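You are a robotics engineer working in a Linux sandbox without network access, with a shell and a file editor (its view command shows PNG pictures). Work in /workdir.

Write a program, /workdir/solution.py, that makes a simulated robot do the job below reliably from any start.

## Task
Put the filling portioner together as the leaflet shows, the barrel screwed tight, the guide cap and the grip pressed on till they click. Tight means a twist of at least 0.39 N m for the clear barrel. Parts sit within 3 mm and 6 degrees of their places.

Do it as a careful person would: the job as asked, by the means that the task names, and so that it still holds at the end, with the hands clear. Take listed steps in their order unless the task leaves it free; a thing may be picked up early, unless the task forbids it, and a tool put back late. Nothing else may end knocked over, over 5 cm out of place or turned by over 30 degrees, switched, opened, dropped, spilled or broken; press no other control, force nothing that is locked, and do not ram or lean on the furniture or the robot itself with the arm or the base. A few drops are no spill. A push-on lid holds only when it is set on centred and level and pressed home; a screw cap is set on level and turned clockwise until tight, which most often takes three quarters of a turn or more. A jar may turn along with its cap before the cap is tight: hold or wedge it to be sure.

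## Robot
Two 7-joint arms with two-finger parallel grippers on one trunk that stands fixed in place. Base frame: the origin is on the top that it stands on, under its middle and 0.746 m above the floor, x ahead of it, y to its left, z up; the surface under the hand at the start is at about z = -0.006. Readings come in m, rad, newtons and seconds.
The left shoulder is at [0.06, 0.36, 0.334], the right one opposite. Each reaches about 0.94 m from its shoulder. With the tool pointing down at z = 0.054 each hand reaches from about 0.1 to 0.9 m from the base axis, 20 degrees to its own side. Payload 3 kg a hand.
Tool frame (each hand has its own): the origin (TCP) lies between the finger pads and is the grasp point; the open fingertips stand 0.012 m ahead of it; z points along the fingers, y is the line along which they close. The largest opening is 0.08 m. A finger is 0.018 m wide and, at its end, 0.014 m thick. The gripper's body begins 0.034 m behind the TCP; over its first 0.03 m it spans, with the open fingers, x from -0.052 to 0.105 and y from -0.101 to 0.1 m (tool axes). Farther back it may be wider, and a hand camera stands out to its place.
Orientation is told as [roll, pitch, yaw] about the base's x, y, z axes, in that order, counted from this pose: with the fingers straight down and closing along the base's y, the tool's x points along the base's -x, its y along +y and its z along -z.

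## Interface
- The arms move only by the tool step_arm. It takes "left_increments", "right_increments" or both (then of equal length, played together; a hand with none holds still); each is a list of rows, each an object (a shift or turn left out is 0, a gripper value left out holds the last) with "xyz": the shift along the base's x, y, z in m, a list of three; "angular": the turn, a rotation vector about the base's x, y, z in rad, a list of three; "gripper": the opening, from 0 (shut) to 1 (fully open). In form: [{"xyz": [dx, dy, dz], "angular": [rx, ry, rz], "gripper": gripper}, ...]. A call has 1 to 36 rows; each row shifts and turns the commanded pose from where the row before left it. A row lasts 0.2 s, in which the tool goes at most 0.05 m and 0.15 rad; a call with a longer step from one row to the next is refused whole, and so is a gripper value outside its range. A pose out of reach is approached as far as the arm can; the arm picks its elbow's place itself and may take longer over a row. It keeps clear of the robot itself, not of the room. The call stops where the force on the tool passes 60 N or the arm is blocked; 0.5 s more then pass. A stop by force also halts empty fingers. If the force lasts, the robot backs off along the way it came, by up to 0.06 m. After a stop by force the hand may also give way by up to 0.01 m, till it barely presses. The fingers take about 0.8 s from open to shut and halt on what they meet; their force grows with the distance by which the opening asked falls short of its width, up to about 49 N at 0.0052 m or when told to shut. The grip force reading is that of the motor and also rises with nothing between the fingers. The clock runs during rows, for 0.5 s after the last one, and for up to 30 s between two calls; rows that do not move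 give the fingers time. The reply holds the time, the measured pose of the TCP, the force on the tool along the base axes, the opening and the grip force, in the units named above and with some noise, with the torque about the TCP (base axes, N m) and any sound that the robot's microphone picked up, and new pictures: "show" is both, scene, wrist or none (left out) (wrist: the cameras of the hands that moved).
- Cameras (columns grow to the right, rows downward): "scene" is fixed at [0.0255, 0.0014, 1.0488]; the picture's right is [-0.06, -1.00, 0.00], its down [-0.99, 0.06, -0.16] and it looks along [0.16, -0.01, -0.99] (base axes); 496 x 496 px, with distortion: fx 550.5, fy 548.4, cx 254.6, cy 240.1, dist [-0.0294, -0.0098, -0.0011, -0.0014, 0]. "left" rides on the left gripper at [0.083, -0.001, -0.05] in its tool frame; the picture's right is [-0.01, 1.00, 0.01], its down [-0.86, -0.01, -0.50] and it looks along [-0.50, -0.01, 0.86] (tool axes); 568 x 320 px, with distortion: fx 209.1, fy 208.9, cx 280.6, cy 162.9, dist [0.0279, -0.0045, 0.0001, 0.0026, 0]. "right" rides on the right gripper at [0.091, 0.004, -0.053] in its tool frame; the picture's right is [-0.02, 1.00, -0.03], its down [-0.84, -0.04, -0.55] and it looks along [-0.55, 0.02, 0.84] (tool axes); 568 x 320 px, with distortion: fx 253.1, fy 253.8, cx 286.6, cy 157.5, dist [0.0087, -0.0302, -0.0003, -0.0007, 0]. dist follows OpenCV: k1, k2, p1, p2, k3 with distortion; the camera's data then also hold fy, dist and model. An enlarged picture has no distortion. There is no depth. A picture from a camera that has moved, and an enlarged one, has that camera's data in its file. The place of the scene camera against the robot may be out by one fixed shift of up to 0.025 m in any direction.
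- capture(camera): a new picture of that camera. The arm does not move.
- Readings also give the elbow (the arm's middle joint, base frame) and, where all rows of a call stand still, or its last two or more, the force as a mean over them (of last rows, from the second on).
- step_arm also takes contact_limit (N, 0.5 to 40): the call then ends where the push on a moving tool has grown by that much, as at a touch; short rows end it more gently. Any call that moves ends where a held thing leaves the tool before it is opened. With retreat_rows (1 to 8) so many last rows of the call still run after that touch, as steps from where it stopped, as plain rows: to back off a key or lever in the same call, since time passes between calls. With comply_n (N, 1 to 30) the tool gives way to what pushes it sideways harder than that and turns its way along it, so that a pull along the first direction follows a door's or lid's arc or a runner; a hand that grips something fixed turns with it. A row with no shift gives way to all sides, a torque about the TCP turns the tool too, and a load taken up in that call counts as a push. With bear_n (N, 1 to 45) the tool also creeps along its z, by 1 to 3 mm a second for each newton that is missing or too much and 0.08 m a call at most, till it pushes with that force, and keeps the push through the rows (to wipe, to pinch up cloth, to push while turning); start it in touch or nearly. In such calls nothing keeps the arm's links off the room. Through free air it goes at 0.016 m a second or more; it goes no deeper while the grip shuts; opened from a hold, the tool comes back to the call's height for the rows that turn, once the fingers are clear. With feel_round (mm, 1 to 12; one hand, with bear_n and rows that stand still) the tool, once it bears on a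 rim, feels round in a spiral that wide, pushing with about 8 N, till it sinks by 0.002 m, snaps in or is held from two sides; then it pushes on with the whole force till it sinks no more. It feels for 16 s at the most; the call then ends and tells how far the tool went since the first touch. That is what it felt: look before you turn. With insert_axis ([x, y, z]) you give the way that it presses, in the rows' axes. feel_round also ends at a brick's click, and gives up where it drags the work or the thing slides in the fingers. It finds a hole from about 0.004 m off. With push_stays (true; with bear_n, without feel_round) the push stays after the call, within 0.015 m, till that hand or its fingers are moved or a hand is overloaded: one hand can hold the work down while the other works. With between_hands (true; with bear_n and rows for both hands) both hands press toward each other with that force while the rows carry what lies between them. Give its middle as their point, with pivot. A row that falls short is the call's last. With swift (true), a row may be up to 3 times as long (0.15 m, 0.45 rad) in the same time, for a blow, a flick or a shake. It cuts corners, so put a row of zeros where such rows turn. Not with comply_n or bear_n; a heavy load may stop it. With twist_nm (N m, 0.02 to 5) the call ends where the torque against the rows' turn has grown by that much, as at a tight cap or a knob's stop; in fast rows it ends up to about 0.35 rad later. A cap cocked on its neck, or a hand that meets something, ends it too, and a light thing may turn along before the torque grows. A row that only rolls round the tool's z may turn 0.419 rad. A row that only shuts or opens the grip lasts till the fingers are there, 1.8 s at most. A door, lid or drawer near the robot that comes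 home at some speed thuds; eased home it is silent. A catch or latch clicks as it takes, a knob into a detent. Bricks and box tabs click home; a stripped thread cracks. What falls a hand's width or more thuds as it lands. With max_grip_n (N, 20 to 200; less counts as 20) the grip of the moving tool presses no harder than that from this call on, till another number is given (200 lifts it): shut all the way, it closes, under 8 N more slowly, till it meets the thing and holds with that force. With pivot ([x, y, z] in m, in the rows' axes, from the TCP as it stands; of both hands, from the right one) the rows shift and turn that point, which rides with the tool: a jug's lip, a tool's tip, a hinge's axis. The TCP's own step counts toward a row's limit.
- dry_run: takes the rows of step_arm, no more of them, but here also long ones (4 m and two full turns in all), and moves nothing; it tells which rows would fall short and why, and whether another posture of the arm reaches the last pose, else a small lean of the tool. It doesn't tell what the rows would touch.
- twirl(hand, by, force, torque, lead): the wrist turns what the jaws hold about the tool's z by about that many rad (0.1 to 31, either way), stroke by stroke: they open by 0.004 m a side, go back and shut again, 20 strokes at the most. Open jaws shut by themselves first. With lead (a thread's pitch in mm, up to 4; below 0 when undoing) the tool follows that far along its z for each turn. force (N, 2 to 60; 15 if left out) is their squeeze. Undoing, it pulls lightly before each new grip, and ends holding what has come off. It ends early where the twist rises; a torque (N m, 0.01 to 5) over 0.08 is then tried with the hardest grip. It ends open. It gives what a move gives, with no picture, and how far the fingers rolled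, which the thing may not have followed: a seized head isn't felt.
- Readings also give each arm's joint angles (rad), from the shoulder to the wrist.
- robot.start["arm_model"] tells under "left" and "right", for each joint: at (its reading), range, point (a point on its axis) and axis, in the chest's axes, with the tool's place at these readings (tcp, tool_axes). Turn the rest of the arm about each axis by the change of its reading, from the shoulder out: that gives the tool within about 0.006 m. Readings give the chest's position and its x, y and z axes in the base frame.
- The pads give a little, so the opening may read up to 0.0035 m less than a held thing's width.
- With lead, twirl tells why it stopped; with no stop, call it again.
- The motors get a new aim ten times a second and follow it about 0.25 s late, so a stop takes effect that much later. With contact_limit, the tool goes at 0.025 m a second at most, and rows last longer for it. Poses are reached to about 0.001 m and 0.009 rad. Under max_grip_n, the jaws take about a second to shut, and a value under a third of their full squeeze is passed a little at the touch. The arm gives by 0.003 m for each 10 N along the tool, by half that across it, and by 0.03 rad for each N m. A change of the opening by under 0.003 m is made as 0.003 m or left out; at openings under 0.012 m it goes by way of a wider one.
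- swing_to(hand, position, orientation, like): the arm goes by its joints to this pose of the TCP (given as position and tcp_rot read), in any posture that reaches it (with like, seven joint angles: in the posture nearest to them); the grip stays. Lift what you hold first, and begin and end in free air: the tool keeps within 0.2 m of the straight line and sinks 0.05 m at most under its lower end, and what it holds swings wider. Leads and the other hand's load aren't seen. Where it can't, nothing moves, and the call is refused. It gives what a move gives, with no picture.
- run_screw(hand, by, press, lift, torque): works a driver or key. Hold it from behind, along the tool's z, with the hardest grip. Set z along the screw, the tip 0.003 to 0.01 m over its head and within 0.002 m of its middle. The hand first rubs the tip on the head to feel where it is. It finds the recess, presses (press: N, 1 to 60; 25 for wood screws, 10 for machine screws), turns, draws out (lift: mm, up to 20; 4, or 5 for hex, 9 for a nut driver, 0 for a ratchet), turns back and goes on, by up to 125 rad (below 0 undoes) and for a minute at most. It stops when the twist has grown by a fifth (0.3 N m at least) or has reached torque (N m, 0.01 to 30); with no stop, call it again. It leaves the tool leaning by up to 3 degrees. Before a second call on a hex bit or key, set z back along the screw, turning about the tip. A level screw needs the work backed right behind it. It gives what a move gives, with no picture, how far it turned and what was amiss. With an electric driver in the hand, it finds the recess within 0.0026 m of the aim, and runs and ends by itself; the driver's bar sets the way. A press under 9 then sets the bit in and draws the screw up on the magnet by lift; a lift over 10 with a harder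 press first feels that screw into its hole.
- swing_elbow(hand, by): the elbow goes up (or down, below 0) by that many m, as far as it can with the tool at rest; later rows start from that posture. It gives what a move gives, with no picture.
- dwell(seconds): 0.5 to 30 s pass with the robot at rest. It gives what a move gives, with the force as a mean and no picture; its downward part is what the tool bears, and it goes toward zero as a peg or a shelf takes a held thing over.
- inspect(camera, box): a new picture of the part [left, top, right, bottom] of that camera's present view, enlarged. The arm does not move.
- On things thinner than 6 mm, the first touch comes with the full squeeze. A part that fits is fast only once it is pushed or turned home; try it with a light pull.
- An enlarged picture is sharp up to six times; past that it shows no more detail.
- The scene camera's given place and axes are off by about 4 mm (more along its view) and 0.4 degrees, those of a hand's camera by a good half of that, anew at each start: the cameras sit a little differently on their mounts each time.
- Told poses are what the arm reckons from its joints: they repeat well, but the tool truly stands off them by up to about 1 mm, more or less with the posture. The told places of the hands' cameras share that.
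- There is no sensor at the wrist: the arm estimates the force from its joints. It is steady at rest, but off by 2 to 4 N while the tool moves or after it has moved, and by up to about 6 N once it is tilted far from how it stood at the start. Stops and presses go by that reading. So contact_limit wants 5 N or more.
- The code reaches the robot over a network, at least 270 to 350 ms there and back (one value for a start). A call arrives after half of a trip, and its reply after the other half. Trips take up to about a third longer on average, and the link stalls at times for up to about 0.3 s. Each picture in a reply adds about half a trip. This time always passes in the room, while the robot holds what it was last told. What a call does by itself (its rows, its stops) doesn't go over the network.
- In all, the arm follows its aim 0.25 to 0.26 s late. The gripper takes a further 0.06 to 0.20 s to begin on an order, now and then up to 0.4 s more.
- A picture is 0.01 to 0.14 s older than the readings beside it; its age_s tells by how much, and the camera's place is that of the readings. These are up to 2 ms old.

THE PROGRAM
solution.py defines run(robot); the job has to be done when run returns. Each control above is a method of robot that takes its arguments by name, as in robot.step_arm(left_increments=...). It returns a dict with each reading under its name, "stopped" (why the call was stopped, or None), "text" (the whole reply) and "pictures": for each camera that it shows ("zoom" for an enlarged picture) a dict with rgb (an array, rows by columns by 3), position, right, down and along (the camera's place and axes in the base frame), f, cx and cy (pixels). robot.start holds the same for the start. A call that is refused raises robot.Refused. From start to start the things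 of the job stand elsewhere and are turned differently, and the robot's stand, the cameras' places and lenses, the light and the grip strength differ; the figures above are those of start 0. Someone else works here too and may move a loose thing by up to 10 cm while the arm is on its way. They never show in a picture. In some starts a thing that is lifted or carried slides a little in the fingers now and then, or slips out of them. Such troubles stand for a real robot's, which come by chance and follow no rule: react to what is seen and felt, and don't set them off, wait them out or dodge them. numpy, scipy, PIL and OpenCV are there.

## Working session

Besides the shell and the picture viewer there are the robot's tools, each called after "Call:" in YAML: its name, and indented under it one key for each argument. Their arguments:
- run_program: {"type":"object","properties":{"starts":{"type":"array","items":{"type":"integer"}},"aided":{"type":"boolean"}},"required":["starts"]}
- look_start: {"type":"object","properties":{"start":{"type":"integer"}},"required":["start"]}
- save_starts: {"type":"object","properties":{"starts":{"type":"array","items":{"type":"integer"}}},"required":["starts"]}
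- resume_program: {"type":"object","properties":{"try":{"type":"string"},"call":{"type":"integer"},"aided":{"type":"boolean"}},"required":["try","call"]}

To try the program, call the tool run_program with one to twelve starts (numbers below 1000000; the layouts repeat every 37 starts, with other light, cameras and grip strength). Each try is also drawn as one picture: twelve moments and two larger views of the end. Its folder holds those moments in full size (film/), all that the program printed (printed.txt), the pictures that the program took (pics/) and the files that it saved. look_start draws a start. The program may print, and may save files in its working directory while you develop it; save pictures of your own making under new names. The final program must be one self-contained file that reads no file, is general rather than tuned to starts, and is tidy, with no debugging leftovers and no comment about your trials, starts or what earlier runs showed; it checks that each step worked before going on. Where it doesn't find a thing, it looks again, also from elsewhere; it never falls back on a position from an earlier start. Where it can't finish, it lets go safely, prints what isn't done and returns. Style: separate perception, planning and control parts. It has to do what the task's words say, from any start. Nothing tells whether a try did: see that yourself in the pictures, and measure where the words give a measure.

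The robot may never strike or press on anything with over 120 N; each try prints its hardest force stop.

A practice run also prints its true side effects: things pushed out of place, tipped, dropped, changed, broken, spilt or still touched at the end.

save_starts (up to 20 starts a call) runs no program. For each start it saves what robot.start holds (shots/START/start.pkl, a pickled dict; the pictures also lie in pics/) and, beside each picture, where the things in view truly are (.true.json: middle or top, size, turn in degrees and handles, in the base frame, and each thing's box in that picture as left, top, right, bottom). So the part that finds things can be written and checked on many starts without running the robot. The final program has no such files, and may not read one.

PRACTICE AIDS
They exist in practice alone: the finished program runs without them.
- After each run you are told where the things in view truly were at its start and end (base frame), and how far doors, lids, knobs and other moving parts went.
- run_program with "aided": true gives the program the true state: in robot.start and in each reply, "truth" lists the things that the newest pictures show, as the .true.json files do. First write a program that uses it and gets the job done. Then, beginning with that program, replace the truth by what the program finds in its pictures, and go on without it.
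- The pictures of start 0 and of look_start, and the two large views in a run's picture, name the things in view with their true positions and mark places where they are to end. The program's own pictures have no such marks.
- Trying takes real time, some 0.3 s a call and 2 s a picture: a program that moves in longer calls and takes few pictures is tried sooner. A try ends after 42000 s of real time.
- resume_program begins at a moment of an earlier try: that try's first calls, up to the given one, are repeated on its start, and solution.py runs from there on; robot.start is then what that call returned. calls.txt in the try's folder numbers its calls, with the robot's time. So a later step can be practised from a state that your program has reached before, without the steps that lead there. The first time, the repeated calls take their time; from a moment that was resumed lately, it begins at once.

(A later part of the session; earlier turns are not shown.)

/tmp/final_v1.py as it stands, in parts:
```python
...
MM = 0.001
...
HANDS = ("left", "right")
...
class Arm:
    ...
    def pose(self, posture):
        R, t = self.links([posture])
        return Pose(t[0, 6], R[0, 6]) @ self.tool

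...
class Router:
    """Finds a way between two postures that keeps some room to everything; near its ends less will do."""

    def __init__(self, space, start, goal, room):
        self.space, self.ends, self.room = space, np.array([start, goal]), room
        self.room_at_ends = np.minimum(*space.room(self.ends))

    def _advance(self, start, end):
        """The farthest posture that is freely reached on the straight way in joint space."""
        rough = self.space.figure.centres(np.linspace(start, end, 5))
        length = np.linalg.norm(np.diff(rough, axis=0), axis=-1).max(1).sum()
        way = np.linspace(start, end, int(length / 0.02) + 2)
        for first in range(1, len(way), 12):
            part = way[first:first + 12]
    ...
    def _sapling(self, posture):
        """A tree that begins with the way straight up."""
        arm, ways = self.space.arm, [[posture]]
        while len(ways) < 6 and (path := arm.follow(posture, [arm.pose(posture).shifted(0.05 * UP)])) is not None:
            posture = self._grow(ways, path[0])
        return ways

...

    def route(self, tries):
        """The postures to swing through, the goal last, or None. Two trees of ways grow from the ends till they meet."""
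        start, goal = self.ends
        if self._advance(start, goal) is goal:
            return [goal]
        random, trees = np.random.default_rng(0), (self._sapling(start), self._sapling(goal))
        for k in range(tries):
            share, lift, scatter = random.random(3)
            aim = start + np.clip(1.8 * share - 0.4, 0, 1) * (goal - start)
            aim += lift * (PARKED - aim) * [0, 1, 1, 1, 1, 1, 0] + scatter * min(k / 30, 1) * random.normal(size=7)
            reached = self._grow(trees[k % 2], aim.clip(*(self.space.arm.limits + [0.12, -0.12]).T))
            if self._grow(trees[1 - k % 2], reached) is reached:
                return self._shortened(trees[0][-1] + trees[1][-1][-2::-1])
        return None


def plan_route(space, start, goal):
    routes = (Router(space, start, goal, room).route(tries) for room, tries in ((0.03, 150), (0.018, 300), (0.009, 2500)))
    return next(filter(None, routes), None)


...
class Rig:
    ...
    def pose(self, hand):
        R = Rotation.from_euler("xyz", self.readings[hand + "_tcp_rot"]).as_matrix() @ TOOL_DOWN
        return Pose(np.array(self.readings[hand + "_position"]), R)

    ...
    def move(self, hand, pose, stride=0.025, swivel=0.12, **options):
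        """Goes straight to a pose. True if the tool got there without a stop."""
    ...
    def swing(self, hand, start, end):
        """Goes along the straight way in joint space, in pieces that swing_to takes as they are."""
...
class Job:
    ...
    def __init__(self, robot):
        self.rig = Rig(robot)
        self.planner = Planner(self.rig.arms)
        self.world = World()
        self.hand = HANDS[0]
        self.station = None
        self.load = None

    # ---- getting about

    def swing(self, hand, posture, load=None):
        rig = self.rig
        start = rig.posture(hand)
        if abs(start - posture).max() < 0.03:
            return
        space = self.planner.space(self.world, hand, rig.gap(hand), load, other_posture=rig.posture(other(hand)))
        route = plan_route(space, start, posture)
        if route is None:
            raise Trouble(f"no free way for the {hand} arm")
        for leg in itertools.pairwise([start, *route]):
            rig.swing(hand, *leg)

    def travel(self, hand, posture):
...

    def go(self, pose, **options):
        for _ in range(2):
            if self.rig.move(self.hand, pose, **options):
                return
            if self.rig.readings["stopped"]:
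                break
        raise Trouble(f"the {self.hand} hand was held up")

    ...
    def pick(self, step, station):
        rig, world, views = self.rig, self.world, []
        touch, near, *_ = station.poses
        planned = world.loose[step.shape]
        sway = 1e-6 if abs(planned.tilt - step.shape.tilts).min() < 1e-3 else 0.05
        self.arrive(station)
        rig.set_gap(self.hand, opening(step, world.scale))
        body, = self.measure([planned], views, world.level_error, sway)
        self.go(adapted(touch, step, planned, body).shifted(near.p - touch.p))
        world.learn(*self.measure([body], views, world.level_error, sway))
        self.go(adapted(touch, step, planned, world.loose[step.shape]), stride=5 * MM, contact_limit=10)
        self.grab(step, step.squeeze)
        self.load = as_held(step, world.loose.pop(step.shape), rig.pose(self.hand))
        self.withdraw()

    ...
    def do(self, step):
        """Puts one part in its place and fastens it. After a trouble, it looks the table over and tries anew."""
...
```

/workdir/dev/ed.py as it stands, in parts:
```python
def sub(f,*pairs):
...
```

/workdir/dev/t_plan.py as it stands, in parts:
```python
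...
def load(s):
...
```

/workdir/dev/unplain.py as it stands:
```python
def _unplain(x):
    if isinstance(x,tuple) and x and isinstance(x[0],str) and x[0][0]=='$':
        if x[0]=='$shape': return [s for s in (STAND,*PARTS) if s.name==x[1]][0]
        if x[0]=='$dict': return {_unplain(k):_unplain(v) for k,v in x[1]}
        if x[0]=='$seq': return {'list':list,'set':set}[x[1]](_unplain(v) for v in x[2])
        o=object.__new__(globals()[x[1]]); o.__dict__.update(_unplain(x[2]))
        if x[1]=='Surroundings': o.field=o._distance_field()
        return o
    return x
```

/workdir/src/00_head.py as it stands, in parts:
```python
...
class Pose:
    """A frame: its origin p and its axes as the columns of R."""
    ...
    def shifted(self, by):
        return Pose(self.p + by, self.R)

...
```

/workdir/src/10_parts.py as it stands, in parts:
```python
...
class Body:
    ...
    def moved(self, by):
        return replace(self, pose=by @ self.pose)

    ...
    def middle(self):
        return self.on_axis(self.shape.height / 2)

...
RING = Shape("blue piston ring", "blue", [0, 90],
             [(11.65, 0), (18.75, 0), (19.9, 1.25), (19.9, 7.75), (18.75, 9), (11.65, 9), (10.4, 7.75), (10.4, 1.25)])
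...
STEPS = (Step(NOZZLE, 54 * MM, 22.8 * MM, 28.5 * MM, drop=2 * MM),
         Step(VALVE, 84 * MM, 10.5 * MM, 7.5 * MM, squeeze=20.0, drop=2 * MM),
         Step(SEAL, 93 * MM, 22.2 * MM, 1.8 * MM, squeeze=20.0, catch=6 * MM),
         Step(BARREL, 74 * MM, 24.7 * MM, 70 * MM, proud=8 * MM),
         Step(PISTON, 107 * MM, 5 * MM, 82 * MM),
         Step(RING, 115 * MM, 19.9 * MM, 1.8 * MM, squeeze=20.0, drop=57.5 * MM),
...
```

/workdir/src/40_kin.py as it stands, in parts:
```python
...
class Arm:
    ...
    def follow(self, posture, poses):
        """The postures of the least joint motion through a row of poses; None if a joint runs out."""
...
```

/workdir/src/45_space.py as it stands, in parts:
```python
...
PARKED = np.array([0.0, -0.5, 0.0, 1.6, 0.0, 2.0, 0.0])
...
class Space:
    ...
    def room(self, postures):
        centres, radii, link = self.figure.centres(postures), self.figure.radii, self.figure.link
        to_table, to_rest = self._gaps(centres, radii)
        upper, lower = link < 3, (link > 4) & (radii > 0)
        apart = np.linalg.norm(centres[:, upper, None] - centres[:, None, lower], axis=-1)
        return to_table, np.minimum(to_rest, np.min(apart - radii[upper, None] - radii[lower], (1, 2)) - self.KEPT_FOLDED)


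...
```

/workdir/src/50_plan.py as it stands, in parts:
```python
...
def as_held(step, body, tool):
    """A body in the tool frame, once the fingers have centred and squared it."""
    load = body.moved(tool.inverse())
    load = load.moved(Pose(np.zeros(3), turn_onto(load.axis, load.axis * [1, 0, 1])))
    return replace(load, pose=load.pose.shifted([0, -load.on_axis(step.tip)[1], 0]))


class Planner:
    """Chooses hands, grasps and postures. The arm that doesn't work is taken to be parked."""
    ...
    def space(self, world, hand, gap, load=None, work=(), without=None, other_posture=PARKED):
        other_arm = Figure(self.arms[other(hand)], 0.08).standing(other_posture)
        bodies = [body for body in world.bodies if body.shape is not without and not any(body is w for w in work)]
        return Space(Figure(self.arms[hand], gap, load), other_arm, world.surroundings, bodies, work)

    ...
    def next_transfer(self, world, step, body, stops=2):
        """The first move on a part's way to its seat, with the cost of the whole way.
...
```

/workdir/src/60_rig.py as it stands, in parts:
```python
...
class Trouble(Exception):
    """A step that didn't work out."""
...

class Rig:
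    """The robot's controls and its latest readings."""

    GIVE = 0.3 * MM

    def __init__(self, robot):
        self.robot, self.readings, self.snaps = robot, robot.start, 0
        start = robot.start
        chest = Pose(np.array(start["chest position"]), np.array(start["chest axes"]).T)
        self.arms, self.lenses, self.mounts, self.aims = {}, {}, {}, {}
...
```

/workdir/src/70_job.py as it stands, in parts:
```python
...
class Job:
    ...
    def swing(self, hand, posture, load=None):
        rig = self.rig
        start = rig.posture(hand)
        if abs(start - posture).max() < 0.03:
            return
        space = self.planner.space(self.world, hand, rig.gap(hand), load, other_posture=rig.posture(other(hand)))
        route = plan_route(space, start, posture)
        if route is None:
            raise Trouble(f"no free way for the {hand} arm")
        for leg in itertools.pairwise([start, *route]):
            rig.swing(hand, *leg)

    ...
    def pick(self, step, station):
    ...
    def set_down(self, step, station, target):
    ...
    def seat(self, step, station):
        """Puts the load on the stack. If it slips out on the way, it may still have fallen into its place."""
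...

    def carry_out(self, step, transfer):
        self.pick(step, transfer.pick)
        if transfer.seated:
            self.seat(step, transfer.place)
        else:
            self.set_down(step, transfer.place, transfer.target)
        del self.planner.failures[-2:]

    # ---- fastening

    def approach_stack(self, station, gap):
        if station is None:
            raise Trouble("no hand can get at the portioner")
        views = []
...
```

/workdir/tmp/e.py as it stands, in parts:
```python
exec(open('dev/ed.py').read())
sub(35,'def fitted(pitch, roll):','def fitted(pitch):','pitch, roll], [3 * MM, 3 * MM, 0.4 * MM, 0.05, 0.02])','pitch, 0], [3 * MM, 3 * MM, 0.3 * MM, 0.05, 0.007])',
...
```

View /workdir/runs/064_start2030/film.png

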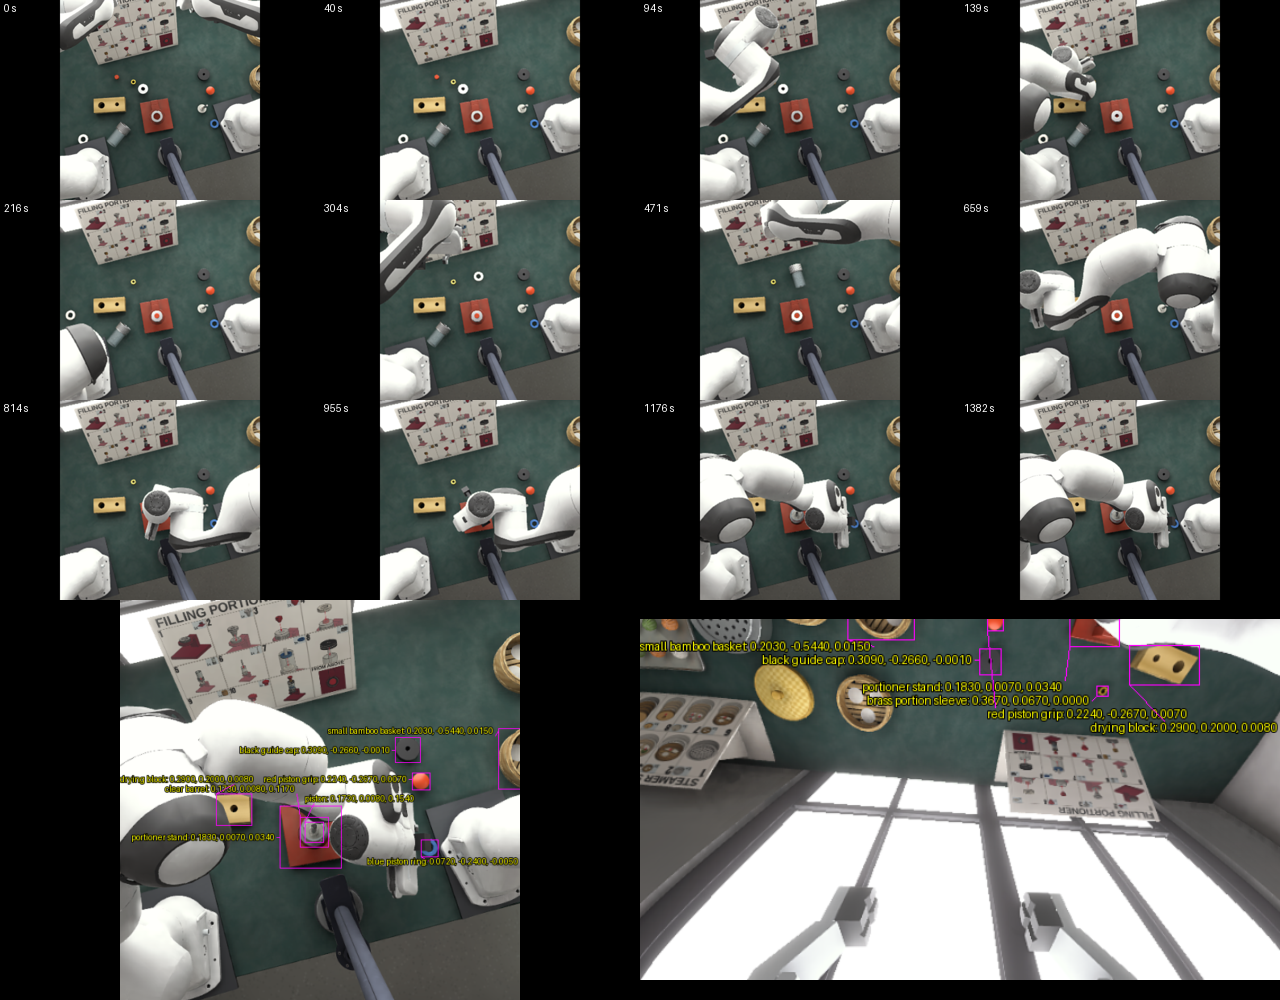

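```bash
cd /workdir; cat src/50_plan.py
```

```text
# ======================================================================================
# Planning: grasps and transfers
# ======================================================================================

@dataclass(frozen=True)
class Station:
    """A straight approach: tool poses from the touch outward, and the posture at the outermost."""
    hand: str
    poses: list
    posture: np.ndarray
    cost: float


@dataclass(frozen=True)
class Transfer:
    """One pick and one place with the same hand, which takes a body to the target."""
    pick: Station
    place: Station
    target: Body
    seated: bool
    cost: float


def opening(step, scale):
    """The gap between the fingers as they come down round a part."""
    return min(2 * step.radius * scale + 16 * MM, 0.08)


def finger_reach(R):
    """How far the fingertips stand below the TCP."""
    return 9 * MM * abs(R[2, 0]) - 12 * MM * R[2, 2]


def finger_lift(pose, level):
    """How far a tool pose must be raised for the fingers to stay off the table."""
    return max(0.0, level + 1.5 * MM + finger_reach(pose.R) - pose.p[2])


def grasp_pose(step, body, R):
    """The tool pose with these axes that holds a body, whether that stands or lies."""
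    pose = Pose(body.on_axis(step.tip) + body.axis * max(finger_reach(body.pose.R.T @ R), 9 * MM), R)
    return pose.shifted(finger_lift(pose, body.bottom) * (UP - body.axis * [0.5, 0.5, 0.0]))


def adapted(touch, step, planned, body):
    """A grasp that was planned on one body, for the body as it is measured."""
    R = turn((body.yaw - planned.yaw) * planned.lying * UP)
    return grasp_pose(step, body, R @ touch.R).shifted(R @ (touch.p - grasp_pose(step, planned, touch.R).p))


def as_held(step, body, tool):
    """A body in the tool frame, once the fingers have centred and squared it."""
    load = body.moved(tool.inverse())
    load = load.moved(Pose(np.zeros(3), turn_onto(load.axis, load.axis * [1, 0, 1])))
    return replace(load, pose=load.pose.shifted([0, -load.on_axis(step.tip)[1], 0]))


class Planner:
    """Chooses hands, grasps and postures. The arm that doesn't work is taken to be parked."""

    YAWS = np.arange(24) * np.pi / 12
    LEANS = (0.0, 0.2, -0.2, 0.4, -0.4, 0.6, -0.59, 0.75, 0.9)
    # Ways in to a grasp: how much steeper than along the fingers, and how long.
    WAYS_IN = ((0.0, 0.105), (2.0, 0.105), (-0.5, 0.09), (0.0, 0.065), (20.0, 0.065))
    EASY, HOPELESS = 4.0, 5.0

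    def __init__(self, arms):
        self.arms = arms
        self.failures = []

    def space(self, world, hand, gap, load=None, work=(), without=None, other_posture=PARKED):
        other_arm = Figure(self.arms[other(hand)], 0.08).standing(other_posture)
        bodies = [body for body in world.bodies if body.shape is not without and not any(body is w for w in work)]
        return Space(Figure(self.arms[hand], gap, load), other_arm, world.surroundings, bodies, work)

    def shun(self, station):
        """Makes approaches like this one dearer, so that another is tried."""
        self.failures.append(station)

    def _shunning(self, hand, pose):
        return sum(2 * np.exp(np.trace(failed.poses[0].R.T @ pose.R) - 3) for failed in self.failures
                   if failed.hand == hand and np.linalg.norm(failed.poses[0].p - pose.p) < 0.015)

    @staticmethod
    def _strain(arm, postures):
        slack = arm.slack(postures)
        return 10 * np.sum(np.maximum(0, 0.35 - slack) ** 2, 1) + abs(postures) @ [0.1, 0, 0.5, 0, 0.3, 0, 0.02]

    def _cost(self, space, postures):
        to_table, to_rest = space.room(postures)
        free = (np.minimum(to_table, to_rest) > 0) & (space.arm.slack(postures).min(1) > 0.08)
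        return np.where(free, self._strain(space.arm, postures) + 7 * np.exp(-abs(to_rest) / 0.007), np.inf)

    def station(self, hand, space, approaches):
        """The cheapest of some approaches that the arm can follow freely, or None."""
        room = np.minimum(*space.tool_room([pose for poses in approaches for pose in poses]))
        approaches = list(itertools.compress(approaches, room.reshape(len(approaches), -1).min(1) > 0))
        options = []
        for poses in approaches:
            postures = space.arm.postures(poses[0], 0.04)
            ranks = np.argsort(self._strain(space.arm, postures))
            chosen = np.unique(np.linspace(0, 0.95, 6 + 60 // len(approaches)) ** 2 * len(ranks) // 1).astype(int)
            price = max(self._shunning(hand, pose) for pose in poses) + 2 * abs(poses[0].R[2, 1])
            options += [(poses, postures[ranks[k]], price) for k in chosen[:len(ranks)]]
        if not options:
            return None
        _, postures, prices = zip(*options)
        costs = self._cost(space, np.array(postures)) + prices
        best = Station(hand, None, None, np.inf)
        for tried, k in enumerate(np.argsort(costs)):
            if costs[k] + 0.1 * (tried + 1) >= best.cost:
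                break
            poses, posture, price = options[k]
            path = space.arm.follow(posture, poses)
            if path is not None and (cost := self._cost(space, path).max() + price) < best.cost:
                best = Station(hand, poses, path[-1], cost)
        return best if best.poses else None

    def posture_for(self, world, hand, poses, gap=0.08):
        """A free posture for the cheapest of some tool poses, or None."""
        station = self.station(hand, self.space(world, hand, gap), [[pose] for pose in poses])
        return None if station is None else station.posture

    @staticmethod
    def _from_above(pose, rise):
        """An approach straight down. A leaning tool begins it a little aside, where its camera sees what is below."""
        aside = -0.07 * pose.R[2, 0] * np.cross(UP, pose.R[:, 1])
        return [pose.shifted(h * UP) for h in np.linspace(0, rise, 3)] + [pose.shifted((rise + 0.06) * UP + aside)]

    def _pick(self, world, hand, step, body, touches):
        space = self.space(world, hand, opening(step, body.scale), work=[body], without=step.shape)
        touches = [pose for pose in touches if self._shunning(hand, pose) < self.HOPELESS]
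        for steeper, length in self.WAYS_IN if touches else ():
            backs = np.r_[0, np.linspace(0.035, length, 3)]
            approaches = [[pose.shifted(back * unit(steeper * UP - pose.R[:, 2])) for back in backs] for pose in touches]
            if station := self.station(hand, space, approaches):
                return station
        return None

    def _place(self, world, hand, step, load, target, seated):
        work = world.stack if seated else []
        space = self.space(world, hand, opening(step, load.scale), load, work, without=step.shape)
        rise = max([body.top - target.pose.p[2] for body in work] + [0.0]) + 12 * MM
        rolls = self.YAWS
        if target.lying:
            closing = target.pose.R @ load.pose.R[1]
            rolls = angle_about(target.axis, closing, np.cross(UP, target.axis)) + np.array([0, np.pi])
        touches = [target.pose @ Pose(np.zeros(3), turn(roll * UP)) @ load.pose.inverse() for roll in rolls]
        touches = [pose.shifted(finger_lift(pose, world.level) * UP) for pose in touches]
        return self.station(hand, space, [self._from_above(pose, rise) for pose in touches])

    def _grasps(self, step, body):
        """Groups of tool poses that hold a body alike, each with a price for being awkward.

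        In a tight spot, a tall part is taken off its middle, and a long one that lies is taken askew or lower down.
        """
        if not body.lying:
            off_middle = [] if body.flat else [(-0.59, 5 * MM), (0.9, 5 * MM), (-0.59, 10 * MM)]
            for lean, off in [(lean, 0.0) for lean in self.LEANS] + off_middle:
                poses = [grasp_pose(step, body, tool_axes(yaw, lean)) for yaw in self.YAWS]
                yield off / (3 * MM), [pose.shifted(-off * unit(pose.R[:, 2] * [1, 1, 0])) for pose in poses]
            return
        kinds = [(lean, 0.0, 0.0) for lean in self.LEANS[::-1]]
        if step.shape.long:
            kinds += [(0.0, skew, lower) for skew in (0.0, 0.4, -0.4) for lower in (0.2, 0.5)]
        for (lean, skew, lower), flip in itertools.product(kinds, (0, np.pi)):
            axes = [turn(roll * body.axis) @ tool_axes(body.yaw + flip + skew, lean) for roll in (0.0, 0.22, -0.22)]
            yield 7 * abs(skew) + 2 * lower, [grasp_pose(step, body, R).shifted(-lower * step.tip * body.axis) for R in axes]

    def transfers(self, world, step, body, targets, seated=False):
        """For each target that one pick and one place can bring the body to: the cheapest way."""
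        groups, picks = list(self._grasps(step, body)), {}
        steepest = 1.7 if not seated else 0.65 if step.shape.long else 1.05
        for target in targets:
            best = Transfer(None, None, target, seated, np.inf)
            for (k, (price, touches)), hand in itertools.product(enumerate(groups), HANDS):
                slant = abs(angle_between(-touches[0].R[:, 2], body.axis) - target.tilt)
                price += slant * (2.5 if seated else 0.5)
                if slant > steepest or price + 0.2 > best.cost:
                    continue
                if (k, hand) not in picks:
                    picks[k, hand] = self._pick(world, hand, step, body, touches)
                pick = picks[k, hand]
                if pick and pick.cost + price < best.cost:
                    place = self._place(world, hand, step, as_held(step, body, pick.poses[0]), target, seated)
                    if place and (cost := pick.cost + place.cost + price) < best.cost:
                        best = Transfer(pick, place, target, seated, cost)
            if best.pick:
                yield best

    @staticmethod
    def _handiness(world, shape, places):
        """The room round places on the table, and how good they are to work at."""
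        room = world.room_for(shape, np.c_[places, np.full(len(places), world.level)])
        return room, np.minimum(room, 0.1) - 0.15 * np.linalg.norm(places - [0.33, 0.0], axis=1)

    def _free_spots(self, world, shape):
        """Some bare places on the table with room round them, the handiest first."""
        places = world.surroundings.places[::3, ::3].reshape(-1, 2)
        room, merit = self._handiness(world, shape, places)
        merit[room < 0.06] = -np.inf
        spots = []
        while len(spots) < 8 and np.isfinite(merit.max()):
            spots.append(places[merit.argmax()])
            merit[np.linalg.norm(places - spots[-1], axis=1) < 0.1] = -np.inf
        return spots

    def _stops(self, world, shape, tilt):
        """Where a part can be put down: standing, and lying at some tilt."""
        spots, level = self._free_spots(world, shape), world.level + MM
        return ([resting(shape, spot, level, world.scale) for spot in spots],
                [resting(shape, spot, level, world.scale, tilt, yaw) for spot in spots[:3] for yaw in self.YAWS[::4]])

    def putting_aside(self, world, hand, step, load):
        for target in itertools.chain(*self._stops(world, step.shape, np.pi / 2)):
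            if place := self._place(world, hand, step, load, target, False):
                return Transfer(None, place, target, False, place.cost)
        return None

    def next_transfer(self, world, step, body, stops=2):
        """The first move on a part's way to its seat, with the cost of the whole way.

        Stops on the table serve to turn the part over, to stand it up, to get a better hold or to change hands.
        """
        direct = next(self.transfers(world, step, body, [world.seat(step, step.proud + step.drop)], seated=True), None)
        limit = direct.cost if direct else np.inf
        if limit < self.EASY:
            return direct
        kinds = self._stops(world, step.shape, body.tilt if body.lying else np.radians(94))
        for targets in kinds[:stops if body.tilt > 0.5 else min(stops, 1)]:
            for transfer in sorted(itertools.islice(self.transfers(world, step, body, targets), 8), key=lambda t: t.cost):
                if transfer.cost + 2 > limit:
                    break
                onward = self.next_transfer(world, step, transfer.target, int(transfer.target.lying))
                if onward and (cost := transfer.cost + onward.cost + 1.5) < limit:
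                    return replace(transfer, cost=cost)
        return direct

    def _pushing(self, world, body, push):
        """The station from which shut fingers can make some push: behind a part, or on top of a flat one."""
        centre, way, top = body.on_axis(body.shape.bulk), unit(push), body.points[:, 2].max()
        if body.flat:
            height, leads = top + 5 * MM, body.scale * body.shape.radius * np.array([0.5, 0.65, 0.8])
        else:
            height, leads = max(body.bottom + 4 * MM, top - 35 * MM), [np.min((body.points - centre) @ way) - 19 * MM]
        track = np.r_[centre[:2], height] + np.r_[np.linspace(push, 0, 4), np.outer([0.05, 0.1], UP)]
        for lead, yaws, lean in itertools.product(leads, (self.YAWS[::6], self.YAWS), self.LEANS):
            axes = [tool_axes(np.arctan2(way[1], way[0]) + yaw, lean) for yaw in yaws]
            approaches = [[Pose(place + lead * way + finger_reach(R) * UP, R) for place in track] for R in axes]
            if station := self._either_hand(world, 0.0, approaches, [body]):
                return replace(station, poses=station.poses[3:])
        return None

    def nudging(self, world, body):
        """The station and the push that get a part out of a tight spot."""
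        pushes = np.array([length * heading(body.yaw + yaw) for length in (0.03, 0.05, 0.085, 0.13) for yaw in self.YAWS])
        prices = -100 * self._handiness(world, body.shape, (body.middle + pushes)[:, :2])[1]
        least = min(world.room_for(body.shape, body.points).min() - 2 * MM, 5 * MM)
        best, limit = (None, None), np.inf
        for price, push in zip(np.sort(prices), pushes[np.argsort(prices)]):
            if price < limit and world.room_for(body.shape, np.linspace(body.points, body.points + push, 9)).min() > least:
                station = self._pushing(world, body, push)
                if station and price + station.cost < limit:
                    best, limit = (station, push), price + station.cost
        return best

    def viewing(self, world, body, earlier=None):
        """The station for a close, slanting view of a body, from another side than an earlier one."""
        for lean, back in ((-0.3, 0.14), (0.0, 0.14), (0.0, 0.2), (0.4, 0.2), (0.0, 0.3)):
            axes = [tool_axes(yaw, lean) for yaw in self.YAWS[::2]]
            axes = [R for R in axes if earlier is None or R[:, 1] @ earlier.poses[0].R[:, 1] < 0.2]
            if station := self._either_hand(world, 0.08, [[Pose(body.middle - back * R[:, 2], R)] for R in axes]):
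                return station
        return None

    def _turning(self, world, gap, touches, stroke):
        """The station for one of some poses at the stack, from which the hand can make a clockwise stroke round that."""
        approaches = [[pose.clockwise(angle, world.stack[0].pose.p) for angle in np.linspace(stroke, 0, 8, endpoint=False)]
                      + self._from_above(pose, 0.045) for pose in touches]
        station = self._either_hand(world, gap, approaches, world.stack)
        return station and replace(station, poses=station.poses[8:])

    def twisting(self, world, step):
        """The station with the longest free stroke round a part of the stack, and that stroke."""
        grasps = [grasp_pose(step, world.on_stack(step.shape), tool_axes(yaw)) for yaw in self.YAWS]
        for stroke in (2.4, 1.6, 1.0, 0.5):
            if station := self._turning(world, opening(step, world.scale), grasps, stroke):
                return station, stroke
        return None, 0.0

    def pressing(self, world, gap):
        """The station from which the fingertips press on top of the stack, and how far they can turn there."""
        top = world.stack[-1].on_axis(world.stack[-1].shape.height)
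        for lean, stroke in itertools.product(self.LEANS, (1.0, 0.4)):
            axes = [tool_axes(yaw, lean) for yaw in self.YAWS]
            touches = [Pose(top - R @ [-9 * MM * np.sign(lean), 0, 12 * MM], R) for R in axes]
            if station := self._turning(world, gap, touches, stroke):
                return station, stroke
        return None, 0.0

    def _either_hand(self, world, gap, approaches, work=()):
        stations = [self.station(hand, self.space(world, hand, gap, work=work), approaches) for hand in HANDS]
        return min(filter(None, stations), key=lambda station: station.cost, default=None)
```

```bash
cd /workdir && cat > solution.py <<'E'
def run(robot):
    print(' | '.join(l for l in robot.start['text'].split('\n') if not l.startswith(('right_','chest'))))
E
```

```text
(no output)
```

Call:
resume_program:
  try: "064_start2030"
  call: 533

```text
start 2030: the program ran to its end; ended at 1157 s after 0 calls; force stops 7, the hardest at 80 N; side effects: none; picture: runs/066_start2030/film.png
truly, at the start (base frame, m): portioner stand middle [0.183, 0.007, 0.034], turned -96.0 degrees; steel nozzle middle [0.317, 0.032, 0.011], turned 173.0 degrees; red valve middle [0.413, 0.137, 0.0], turned 121.0 degrees; white seal ring middle [0.174, 0.359, -0.004], turned -81.0 degrees; piston middle [0.156, -0.207, 0.045], turned 167.0 degrees; blue piston ring middle [0.072, -0.24, -0.005], turned -73.0 degrees; brass portion sleeve middle [0.367, 0.067, 0.0], turned -67.0 degrees; clear barrel middle [0.148, 0.195, 0.019], turned 125.0 degrees; black guide cap middle [0.309, -0.266, -0.001], turned -110.0 degrees; red piston grip middle [0.224, -0.267, 0.007], turned -159.0 degrees; portioner leaflet middle [0.59,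 0.005, 0.119], turned -91.0 degrees; drying block middle [0.29, 0.2, 0.008], turned -103.0 degrees
truly, at the end (base frame, m): portioner stand middle [0.177, 0.02, 0.034], turned -103.0 degrees; red valve middle [0.167, 0.022, 0.086], turned 13.0 degrees; piston middle [0.173, 0.008, 0.224], turned 76.0 degrees; brass portion sleeve middle [0.367, 0.067, 0.0], turned -67.0 degrees; clear barrel middle [0.167, 0.022, 0.118], turned 43.0 degrees; black guide cap middle [0.309, -0.266, -0.001], turned -110.0 degrees; red piston grip middle [0.224, -0.267, 0.007], turned -159.0 degrees; small bamboo basket middle [0.203, -0.544, 0.015], turned -43.0 degrees
t: 1156.7 | left_position: [0.0737, -0.2375, 0.0132] | left_tcp_rot: [-0.002, -0.591, -1.829] | left_ft_force: [0.0, 0.0, -2.8] | left_torque: [-0.23, 0.26, 0.2] | left_finger_gap: 0.0562 | left_gripper_force: 0.0 | left_joint angles: [-2.347, -0.922, -2.553, 1.908, -2.293, 0.084, 1.52] | left_elbow: [0.233, 0.1191, 0.4701] | left hand out of reach, approached as far as the arm can: row 2 (row 2: the arm would meet the robot's body; short by 0.003 m and 0.0 rad) | left joints allow a turn about the tool's z of: [0.0, -0.175] | stops so far: 7, the hardest at 80 N
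```

```bash
cd /workdir && cp -r src /tmp/src_bak5 && cat dev/ed.py && python3 - <<'E'
exec(open('dev/ed.py').read())
sub(45,'''near its ends less will do."""

    def __init__''','''near its ends less will do."""

    random = np.random.default_rng(0)

    def __init__''',
'''    def route(self, tries):
''','''    def ways_back(self, trail):
        """The ways back through the postures that the arm came by, as far as they are still free."""
        ways = [[self.ends[0]]]
        for posture in reversed(trail):
            if self._advance(ways[-1][-1], posture) is not posture:
                break
            ways.append(ways[-1] + [posture])
        return ways

    def route(self, tries, known_ways=()):
''',
'''        random, trees = np.random.default_rng(0), (self._sapling(start), self._sapling(goal))
''','''        random, trees = self.random, ([*known_ways, *self._sapling(start)], self._sapling(goal))
''',
'''def plan_route(space, start, goal):
    routes = (Router(space, start, goal, room).route(tries) for room, tries in ((0.03, 150), (0.018, 300), (0.009, 2500)))
    return next(filter(None, routes), None)
''','''def plan_route(space, start, goal, trail):
    """The roomiest route that is found. Out of a tight spot, it may begin with the way that the arm came."""
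    wide, fair, narrow, bare = (Router(space, start, goal, room * MM) for room in (30, 18, 9, 2))
    return wide.route(150) or fair.route(300) or narrow.route(2500, bare.ways_back(trail))
''')
sub(70,'''        self.load = None

    # ---- getting about''','''        self.load = None
        self.trails = {hand: [] for hand in HANDS}

    # ---- getting about''',
'''        rig = self.rig
        start = rig.posture(hand)
''','''        rig, trail = self.rig, self.trails[hand]
        start = rig.posture(hand)
''',
'''plan_route(space, start, posture)''','''plan_route(space, start, posture, trail[-16:])''',
'''            rig.swing(hand, *leg)
''','''            trail.append(leg[0])
            rig.swing(hand, *leg)
        trail.append(posture)
''',
'''    def go(self, pose, **options):
        for _ in range(2):
            if self.rig.move(self.hand, pose, **options):
                return
            if self.rig.readings["stopped"]:
                break
''','''    def go(self, pose, slack=0.0, **options):
        """Takes the hand straight to a pose. Where the arm can't quite reach that, some slack will do."""
        for _ in range(2):
            there = self.rig.move(self.hand, pose, **options)
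            if self.rig.readings["stopped"]:
                break
            if there or np.linalg.norm(self.rig.pose(self.hand).p - pose.p) < slack:
                return
''',
'''world.loose[step.shape]), stride=5 * MM, contact_limit=10)''','''world.loose[step.shape]), slack=3.5 * MM, stride=5 * MM, contact_limit=10)''')
E
grep MARK runs/043_start106/log.txt | cut -c1-60 | sed -n 1,30p; head -c 1500 dev/lib.py
```

```text
def sub(f,*pairs):
    import glob; f=glob.glob('/workdir/src/%s*'%f)[0] if isinstance(f,int) or f=='00' else f
    s=open(f).read()
    for a,b in zip(pairs[::2],pairs[1::2]):
        if isinstance(a,tuple):
            assert s.count(a[0])==1,(a[0],s.count(a[0])); i=s.index(a[0]); j=s.index(a[1],i+1) if a[1] else len(s); s=s[:i]+b+s[j:]
        else:
            assert s.count(a)==1,(a,s.count(a)); s=s.replace(a,b)
    open(f,'w').write(s)
  # MARK 5 [] level -4.0 scale 1.0000 cpu 3
  # MARK 43 ['stand'] level -4.0 scale 1.0122 cpu 22
  # MARK 62 ['steel nozzle'] level -9.3 scale 1.0233 cpu 23
  # MARK 81 ['red valve'] level -8.7 scale 1.0243 cpu 24
  # MARK 129 ['red valve'] level -8.7 scale 1.0243 cpu 32
  # MARK 200 ['red valve'] level -8.7 scale 1.0243 cpu 54
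  # MARK 259 ['white seal ring'] level -8.9 scale 1.0234 cpu
  # MARK 337 ['clear barrel'] level -9.0 scale 1.0192 cpu 12
  # MARK 455 ['clear barrel'] level -9.0 scale 1.0192 cpu 12
  # MARK 476 ['piston'] level -8.9 scale 1.0201 cpu 130
  # MARK 517 ['blue piston ring'] level -8.8 scale 1.0220 cp
  # MARK 530 ['blue piston ring'] level -8.8 scale 1.0220 cp
  # MARK 551 ['black guide cap'] level -8.8 scale 1.0241 cpu
  # MARK 561 ['black guide cap'] level -8.8 scale 1.0241 cpu
  # MARK 582 ['brass portion sleeve'] level -8.9 scale 1.025
  # MARK 603 ['red piston grip'] level -8.6 scale 1.0243 cpu
import glob,pickle,json,time,sys
for _f in sorted(glob.glob('/workdir/src/*.py')): exec(compile(open(_f).read(),_f,'exec'))
from PIL import Image
np.set_printoptions(precision=3,suppress=True,linewidth=200)
def loadview(f):
    p=pickle.load(open(f,'rb')); v=View.of(p)
    if 'tcp' in p: v=replace(v,tool=Pose(p['tcp'],p['R']),gap=p['gap'])
    return v,p
def overlay(view,bodies,screens=(),k=2,crop=True,size=None):
    im=cv2.resize(np.ascontiguousarray(view.rgb),None,fx=k,fy=k,interpolation=cv2.INTER_CUBIC); al=[]
    for b,(pts,n,w) in zip(bodies,visible_edges(view,bodies,screens)):
        uv=(view.project(b.outward(pts))+0.5)*k-0.5; al.append(uv)
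        for (u,v),ww in zip(uv,w): cv2.circle(im,(int(round(u)),int(round(v))),1,(255,255,0) if ww==1 else (0,255,255),-1)
    al=np.concatenate(al)
    if crop and len(al):
        c=(al.min(0)+al.max(0))/2; r=(al.max(0)-al.min(0)).max()/2+10
        im=cv2.getRectSubPix(im,(int(2*r),int(2*r)),tuple(float(round(x)) for x in c))
    if size: im=cv2.resize(im,(size,size),interpolation=cv2.INTER_AREA)
    return im
def sheet(ims,cols,out='/workdir/tmp/a.png'):
    h=max(i.shape[0] for i in ims);w=max(i.shape[1] for i in ims);rows=-(-len(ims)//cols)
    G=np.zeros((rows*h,cols*w,3),np.uint8)
    for k,i in enumerate(ims): G[k//cols*h:k//cols*h+i.shape[0],k%cols*w:k%cols*w+i.shape[1]]=i
    Image.fromarray(G).save(out)
DEBUG=[]
RUNS=[f'/workdir/runs/007_start{s}' for s in range(12)]+[f'/workdir/runs/016_start{s}' for s in (13,14,17,19
```

```bash
cd /workdir && export OMP_NUM_THREADS=1 && grep PLAN runs/043_start106/log.txt | cut -c1-110 && cat > dev/t_back.py <<'E'
exec(open('/workdir/dev/lib.py').read()); exec(open('/workdir/dev/unplain.py').read())
rig,rest,readings=_unplain(pickle.load(open('/workdir/runs/043_start106/state476.pkl','rb')))
w=rest['world']; P=Planner(rig['arms']); arm=rig['arms']['left']; step=STEPS[5]
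q=np.array([-2.347,-0.922,-2.553,1.908,-2.293,0.084,1.52]); t=arm.pose(q); print(t.p)
q=arm.follow(q,[t.shifted(-b*t.R[:,2]) for b in(.035,.07,.1)])[-1]
sp=P.space(w,'left',0.056); print('room',sp.room(q[None]))
for k in range(3):
    t0=time.time(); r=plan_route(sp,PARKED,q,[]); print('in',r and len(r),'%.0fs'%(time.time()-t0),flush=True)
    if not r: continue
    q2=q+np.random.normal(size=7)*.01
    for name,s in(('empty',sp),('ring',P.space(w,'left',0.04,as_held(step,w.loose[RING],t),without=RING))):
        for trail in([],[PARKED,*r]):
            t0=time.time(); o=plan_route(s,q2,PARKED,trail); print('  out',name,'trail',len(trail),o and len(o),'%.0fs'%(time.time()-t0),flush=True)
E
timeout 560 python3 dev/t_back.py
```

```text
  # PLAN steel nozzle tilt 0 left lean 0.00 -> 0.00 seated cost 0.6
  # PLAN red valve tilt 0 left lean 0.00 -> 0.00 seated cost 0.7
  # PLAN white seal ring tilt 0 right lean -0.59 -> -0.59 seated cost 9.0
  # PLAN white seal ring tilt 0 right lean -0.20 -> -0.20 seated cost 1.3
  # PLAN clear barrel tilt 94 right lean -0.40 -> -0.40 to tilt 94 cost 9.1
  # PLAN clear barrel tilt 94 left lean 0.40 -> -1.24 to tilt 0 cost 4.0
  # PLAN clear barrel tilt 0 right lean 0.00 -> 0.00 seated cost 0.6
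  # PLAN piston tilt 0 left lean -0.20 -> -0.20 seated cost 1.2
  # PLAN blue piston ring tilt 0 left lean 0.00 -> 0.00 seated cost 1.1
  # PLAN black guide cap tilt 0 left lean 0.20 -> 0.20 seated cost 1.3
  # PLAN brass portion sleeve tilt 0 left lean 0.00 -> 0.00 seated cost 0.6
  # PLAN red piston grip tilt 0 left lean -0.20 -> -0.20 seated cost 1.4
[ 0.072 -0.237  0.013]
room (array([0.09]), array([-0.002]))
in None 27s
in None 27s
in 7 18s
  out empty trail 0 None 25s
  out empty trail 8 None 25s
  out ring trail 0 None 27s
  out ring trail 8 None 25s
```

```bash
cd /workdir && export OMP_NUM_THREADS=1 && cat > dev/t_back2.py <<'E'
exec(open('/workdir/dev/lib.py').read()); exec(open('/workdir/dev/unplain.py').read())
rig,rest,readings=_unplain(pickle.load(open('/workdir/runs/043_start106/state476.pkl','rb')))
w=rest['world']; P=Planner(rig['arms']); step=STEPS[5]; b=w.loose[RING]; print(b.middle)
for d in([0,0],[0,-.003],[0,-.006],[-.004,0],[.004,0]):
    w.loose[RING]=c=b.moved(Pose(np.r_[np.array([.072,-.24])-b.middle[:2]+d,0],np.eye(3))); t0=time.time()
    r=P.next_transfer(w,step,c)
    print(c.middle,r and (r.pick.hand,'%.2f'%np.arctan2(r.pick.poses[0].R[2,0],-r.pick.poses[0].R[2,2]),'cost %.1f pick %.1f'%(r.cost,r.pick.cost),r.pick.posture.round(1)),'%.0fs'%(time.time()-t0),flush=True)
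E
timeout 560 python3 dev/t_back2.py; grep -n "class Surroundings" -A95 src/30_survey.py
```

```text
[ 0.073 -0.244 -0.004]
[ 0.072 -0.24  -0.004] ('left', '-0.59', 'cost 7.9 pick 6.0', array([ 0.8,  0.6,  0.8,  2.3,  0.9, -0.3, -1.3])) 2s
[ 0.072 -0.243 -0.004] ('left', '-0.59', 'cost 10.4 pick 8.6', array([-2.2, -0.5, -2.7,  2.1, -2. ,  0.1,  1.7])) 2s
[ 0.072 -0.246 -0.004] None 1s
[ 0.068 -0.24  -0.004] ('left', '-0.59', 'cost 8.6 pick 6.8', array([ 0.7,  0.6,  0.6,  2.1, -2.4, -0. ,  1.8])) 2s
[ 0.076 -0.24  -0.004] ('left', '-0.59', 'cost 6.9 pick 5.1', array([ 0.8,  0.6,  0.6,  2.1, -2.5, -0.1,  1.9])) 2s
184:class Surroundings:
185-    """All that is neither the robot nor a part: the walls, and a map of how high things stand on the table.
186-
187-    Space is free where some picture shows the table through it. With no pictures, little is taken to be free.
188-    """
189-
190-    CORNER = np.array([-0.25, -1.1])
191-    CELLS = (192, 384)
192-    CELL = 0.006
193-    LAYER = 0.01
194-    TALLEST = 0.32
195-    LEAFLET = np.array([0.192, 0.418, 0.264])
196-
197-    def __init__(self, overviews=(), level=0.0, bodies=()):
198-        self.level = level
199-        self.places = self.CORNER + self.CELL * np.dstack(np.indices(self.CELLS))
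200-        if overviews:
201-            bare = self._bare_table(overviews, bodies)
202-            outline = np.r_[self.places[ndimage.binary_opening(bare, iterations=2)], [(-0.05, 0.5), (-0.05, -0.5)]]
203-        else:
204-            outline = box_corners([(-0.05, -0.52), (0.68, 0.52)])
205-        sides = ConvexHull(outline).equations
206-        self.walls = sides[sides[:, 0] > -0.35]
207-        self.on_table = np.all(self.places @ sides[:, :2].T + sides[:, 2] < -2 * self.CELL, -1)
208-        x, y = self.places.transpose(2, 0, 1)
209-        self.on_table &= ~on_plate(x, y, 15 * MM) & ~ndimage.binary_dilation(under_robot(x, y), iterations=6)
210-        if overviews:
211-            self.heights = np.minimum(self._carve(overviews, self.on_table & ~bare), self._leaflet(bare))
212-        else:
213-            self.heights = self.TALLEST * (self.places[..., 0] > 0.3)
214-        self.field = self._distance_field()
215-
216-    def _spread(self, view, mask, height=0.0):
217-        """A mask of a picture, laid on the map's cells at some height over the table."""
218-        cell_to_ray = np.c_[self.CELL * np.eye(3)[:, [1, 0]], np.r_[self.CORNER, self.level + height] - view.camera.p]
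219-        lens = np.array([[view.f, 0, view.centre[0]], [0, view.f, view.centre[1]], [0, 0, 1]])
220-        return cv2.warpPerspective(np.uint8(mask), lens @ view.camera.R.T @ cell_to_ray, self.CELLS[::-1],
221-                                   flags=cv2.INTER_NEAREST | cv2.WARP_INVERSE_MAP) > 0
222-
223-    def _bare_table(self, overviews, bodies):
224-        """The cells that are seen to be table, or that only a known part hides."""
225-        seen, behind_part, behind_other = np.zeros((3, *self.CELLS), bool)
226-        pieces = [body.outward(piece) for body in bodies for piece in body.shape.pieces]
227-        for overview in overviews:
228-            parts = overview.draw(pieces, grow=3) & ~overview.blind
229-            seen |= self._spread(overview.view, overview.table)
230-            behind_part |= self._spread(overview.view, parts)
231-            behind_other |= self._spread(overview.view, ~parts & ~overview.blind)
232-        under_part = np.zeros(self.CELLS, np.uint8)
233-        for piece in pieces:
234-            cv2.fillConvexPoly(under_part, cv2.convexHull(np.int32((piece[:, :2] - self.CORNER)[:, ::-1] / self.CELL + 0.5)), 1)
235-        return seen | behind_part & ~behind_other | ndimage.binary_dilation(under_part, iterations=2)
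236-
237-    def _carve(self, overviews, taken):
238-        """Carving leaves a pointed roof on a flat top. Small things get that cut off, and their dents filled."""
239-        heights = np.zeros(self.CELLS)
240-        taken = ndimage.binary_opening(ndimage.binary_closing(taken) & (self.places[..., 0] > 0.06), np.ones((3, 3)))
241-        things, count = ndimage.label(taken)
242-        for height in np.arange(self.LAYER, self.TALLEST + 1e-6, self.LAYER):
243-            heights[taken] = height
244-            through = np.any([self._spread(overview.view, overview.table, height) for overview in overviews], 0)
245-            taken &= ndimage.binary_closing(~through)
246-        for thing in (things == k + 1 for k in range(count)):
247-            if np.ptp(self.places[thing], axis=0).max() < 0.22:
248-                hull = cv2.convexHull(np.int32(np.argwhere(thing)[:, ::-1]))
249-                cv2.fillConvexPoly(heights, hull, np.percentile(heights[thing], 35))
250-        return heights
251-
252-    def _leaflet(self, bare):
253-        """A bound on the heights: the leaflet's front slopes back, which no picture from above can show."""
254-        best, bound = 1.5, np.full(self.CELLS, np.inf)
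255-        near = self.CELL * (np.dstack(np.indices((61, 101))) - (30, 50))
256-        for yaw, scale in itertools.product(np.linspace(-0.3, 0.3, 21), np.linspace(0.91, 1.09, 7)):
257-            depth, width, height = scale * self.LEAFLET
258-            axes = turn(yaw * UP)[:2, :2]
259-            x, y = (near @ axes).transpose(2, 0, 1)
260-            outside = np.maximum(-x - depth / 2, abs(y) - width / 2)
261-            rim, foot = ((x < 0) & (abs(outside - middle) < 0.007) for middle in (0.007, -0.007))
262-            score = 1 + cv2.filter2D(np.float32(bare), -1, rim / rim.sum() - foot / foot.sum())
263-            if score.max() > best:
264-                best = score.max()
265-                x, y = ((self.places - self.places.reshape(-1, 2)[score.argmax()]) @ axes).transpose(2, 0, 1)
266-                tent = np.clip(1 + (x + 0.008) / (depth / 2), 0, 1.08) * height
267-                bound = np.where((x > -depth / 2 - 0.01) & (abs(y) < width / 2 + 0.02), tent, np.inf)
268-        return bound
269-
270-    def _distance_field(self):
271-        """The distance to the mapped things, layer by layer; below zero inside them."""
272-        layers = np.arange(0, self.TALLEST + 0.15, self.LAYER, dtype=np.float32)
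273-        squares, depths = (np.full((len(layers), *self.CELLS), value, np.float32) for value in (1, 0))
274-        for k, height in enumerate(layers[layers <= self.heights.max() + self.LAYER / 2]):
275-            free = np.uint8(self.heights <= max(height - self.LAYER / 2, 0))
276-            beside, within = ((cv2.distanceTransform(mask, cv2.DIST_L2, 5) - 0.5).clip(0, 200) * self.CELL
277-                              for mask in (free, 1 - free))
278-            squares[k:] = np.minimum(squares[k:], beside ** 2 + (layers[k:, None, None] - height) ** 2)
279-            depths[k] = np.clip(self.heights - height, 0, within)
```

```bash
cd /workdir && export OMP_NUM_THREADS=1 && python3 - <<'E'
exec(open('dev/ed.py').read())
sub(60,'''class Rig:
''','''class NoWay(Trouble):
    """No free route was found for an arm."""


class Rig:
''')
sub(70,'raise Trouble(f"no free way','raise NoWay(f"no free way',
('    def carry_out(self, step, transfer):','        del self.planner.failures[-2:]'),
'''    def carry_out(self, step, transfer):
        """Picks and places a part. If there is no way on with it, it is put back."""
        as_found = self.world.loose[step.shape]
        self.pick(step, transfer.pick)
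        try:
            if transfer.seated:
                self.seat(step, transfer.place)
            else:
                self.set_down(step, transfer.place, transfer.target)
        except NoWay:
            self.set_down(step, transfer.pick, as_found)
            raise
''')
E
cat > dev/t_back.py <<'E'
exec(open('/workdir/dev/lib.py').read()); exec(open('/workdir/dev/unplain.py').read())
rig,rest,readings=_unplain(pickle.load(open('/workdir/runs/043_start106/state476.pkl','rb')))
Router.random=np.random.default_rng(int(sys.argv[1]))
w=rest['world']; P=Planner(rig['arms']); arm=rig['arms']['left']; step=STEPS[5]; b=w.loose[RING]
w.loose[RING]=c=b.moved(Pose(np.r_[np.array([.072,-.243])-b.middle[:2],0],np.eye(3)))
tr=P.next_transfer(w,step,c); q=tr.pick.posture; t=tr.pick.poses[0]
sp=P.space(w,'left',0.056); print('room',sp.room(q[None]))
for k in range(5):
    t0=time.time(); r=plan_route(P.space(w,'left',0.08 if k%2 else 0.026),PARKED,q,[]); print('in',r and len(r),'%.0fs'%(time.time()-t0),flush=True)
    if not r: continue
    for name,s in(('empty',sp),('ring',P.space(w,'left',0.04,as_held(step,c,t),without=RING))):
        o=[]
        for j in range(4):
            q2=q+np.random.normal(size=7)*.006
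            o.append([len(Router(s,q2,PARKED,m*MM).ways_back([PARKED,*r]))-1 for m in(2,0,-3)])
        print('  ',name,'of',len(r)+1,o,flush=True)
E
timeout 500 python3 dev/t_back.py 1 > /tmp/b1 & timeout 500 python3 dev/t_back.py 2 > /tmp/b2; wait; cat /tmp/b1 /tmp/b2
```

```text
room (array([0.092]), array([0.011]))
in None 27s
in None 26s
in None 25s
in None 26s
in None 26s
room (array([0.092]), array([0.011]))
in None 27s
in None 24s
in None 23s
in None 23s
in None 23s
```

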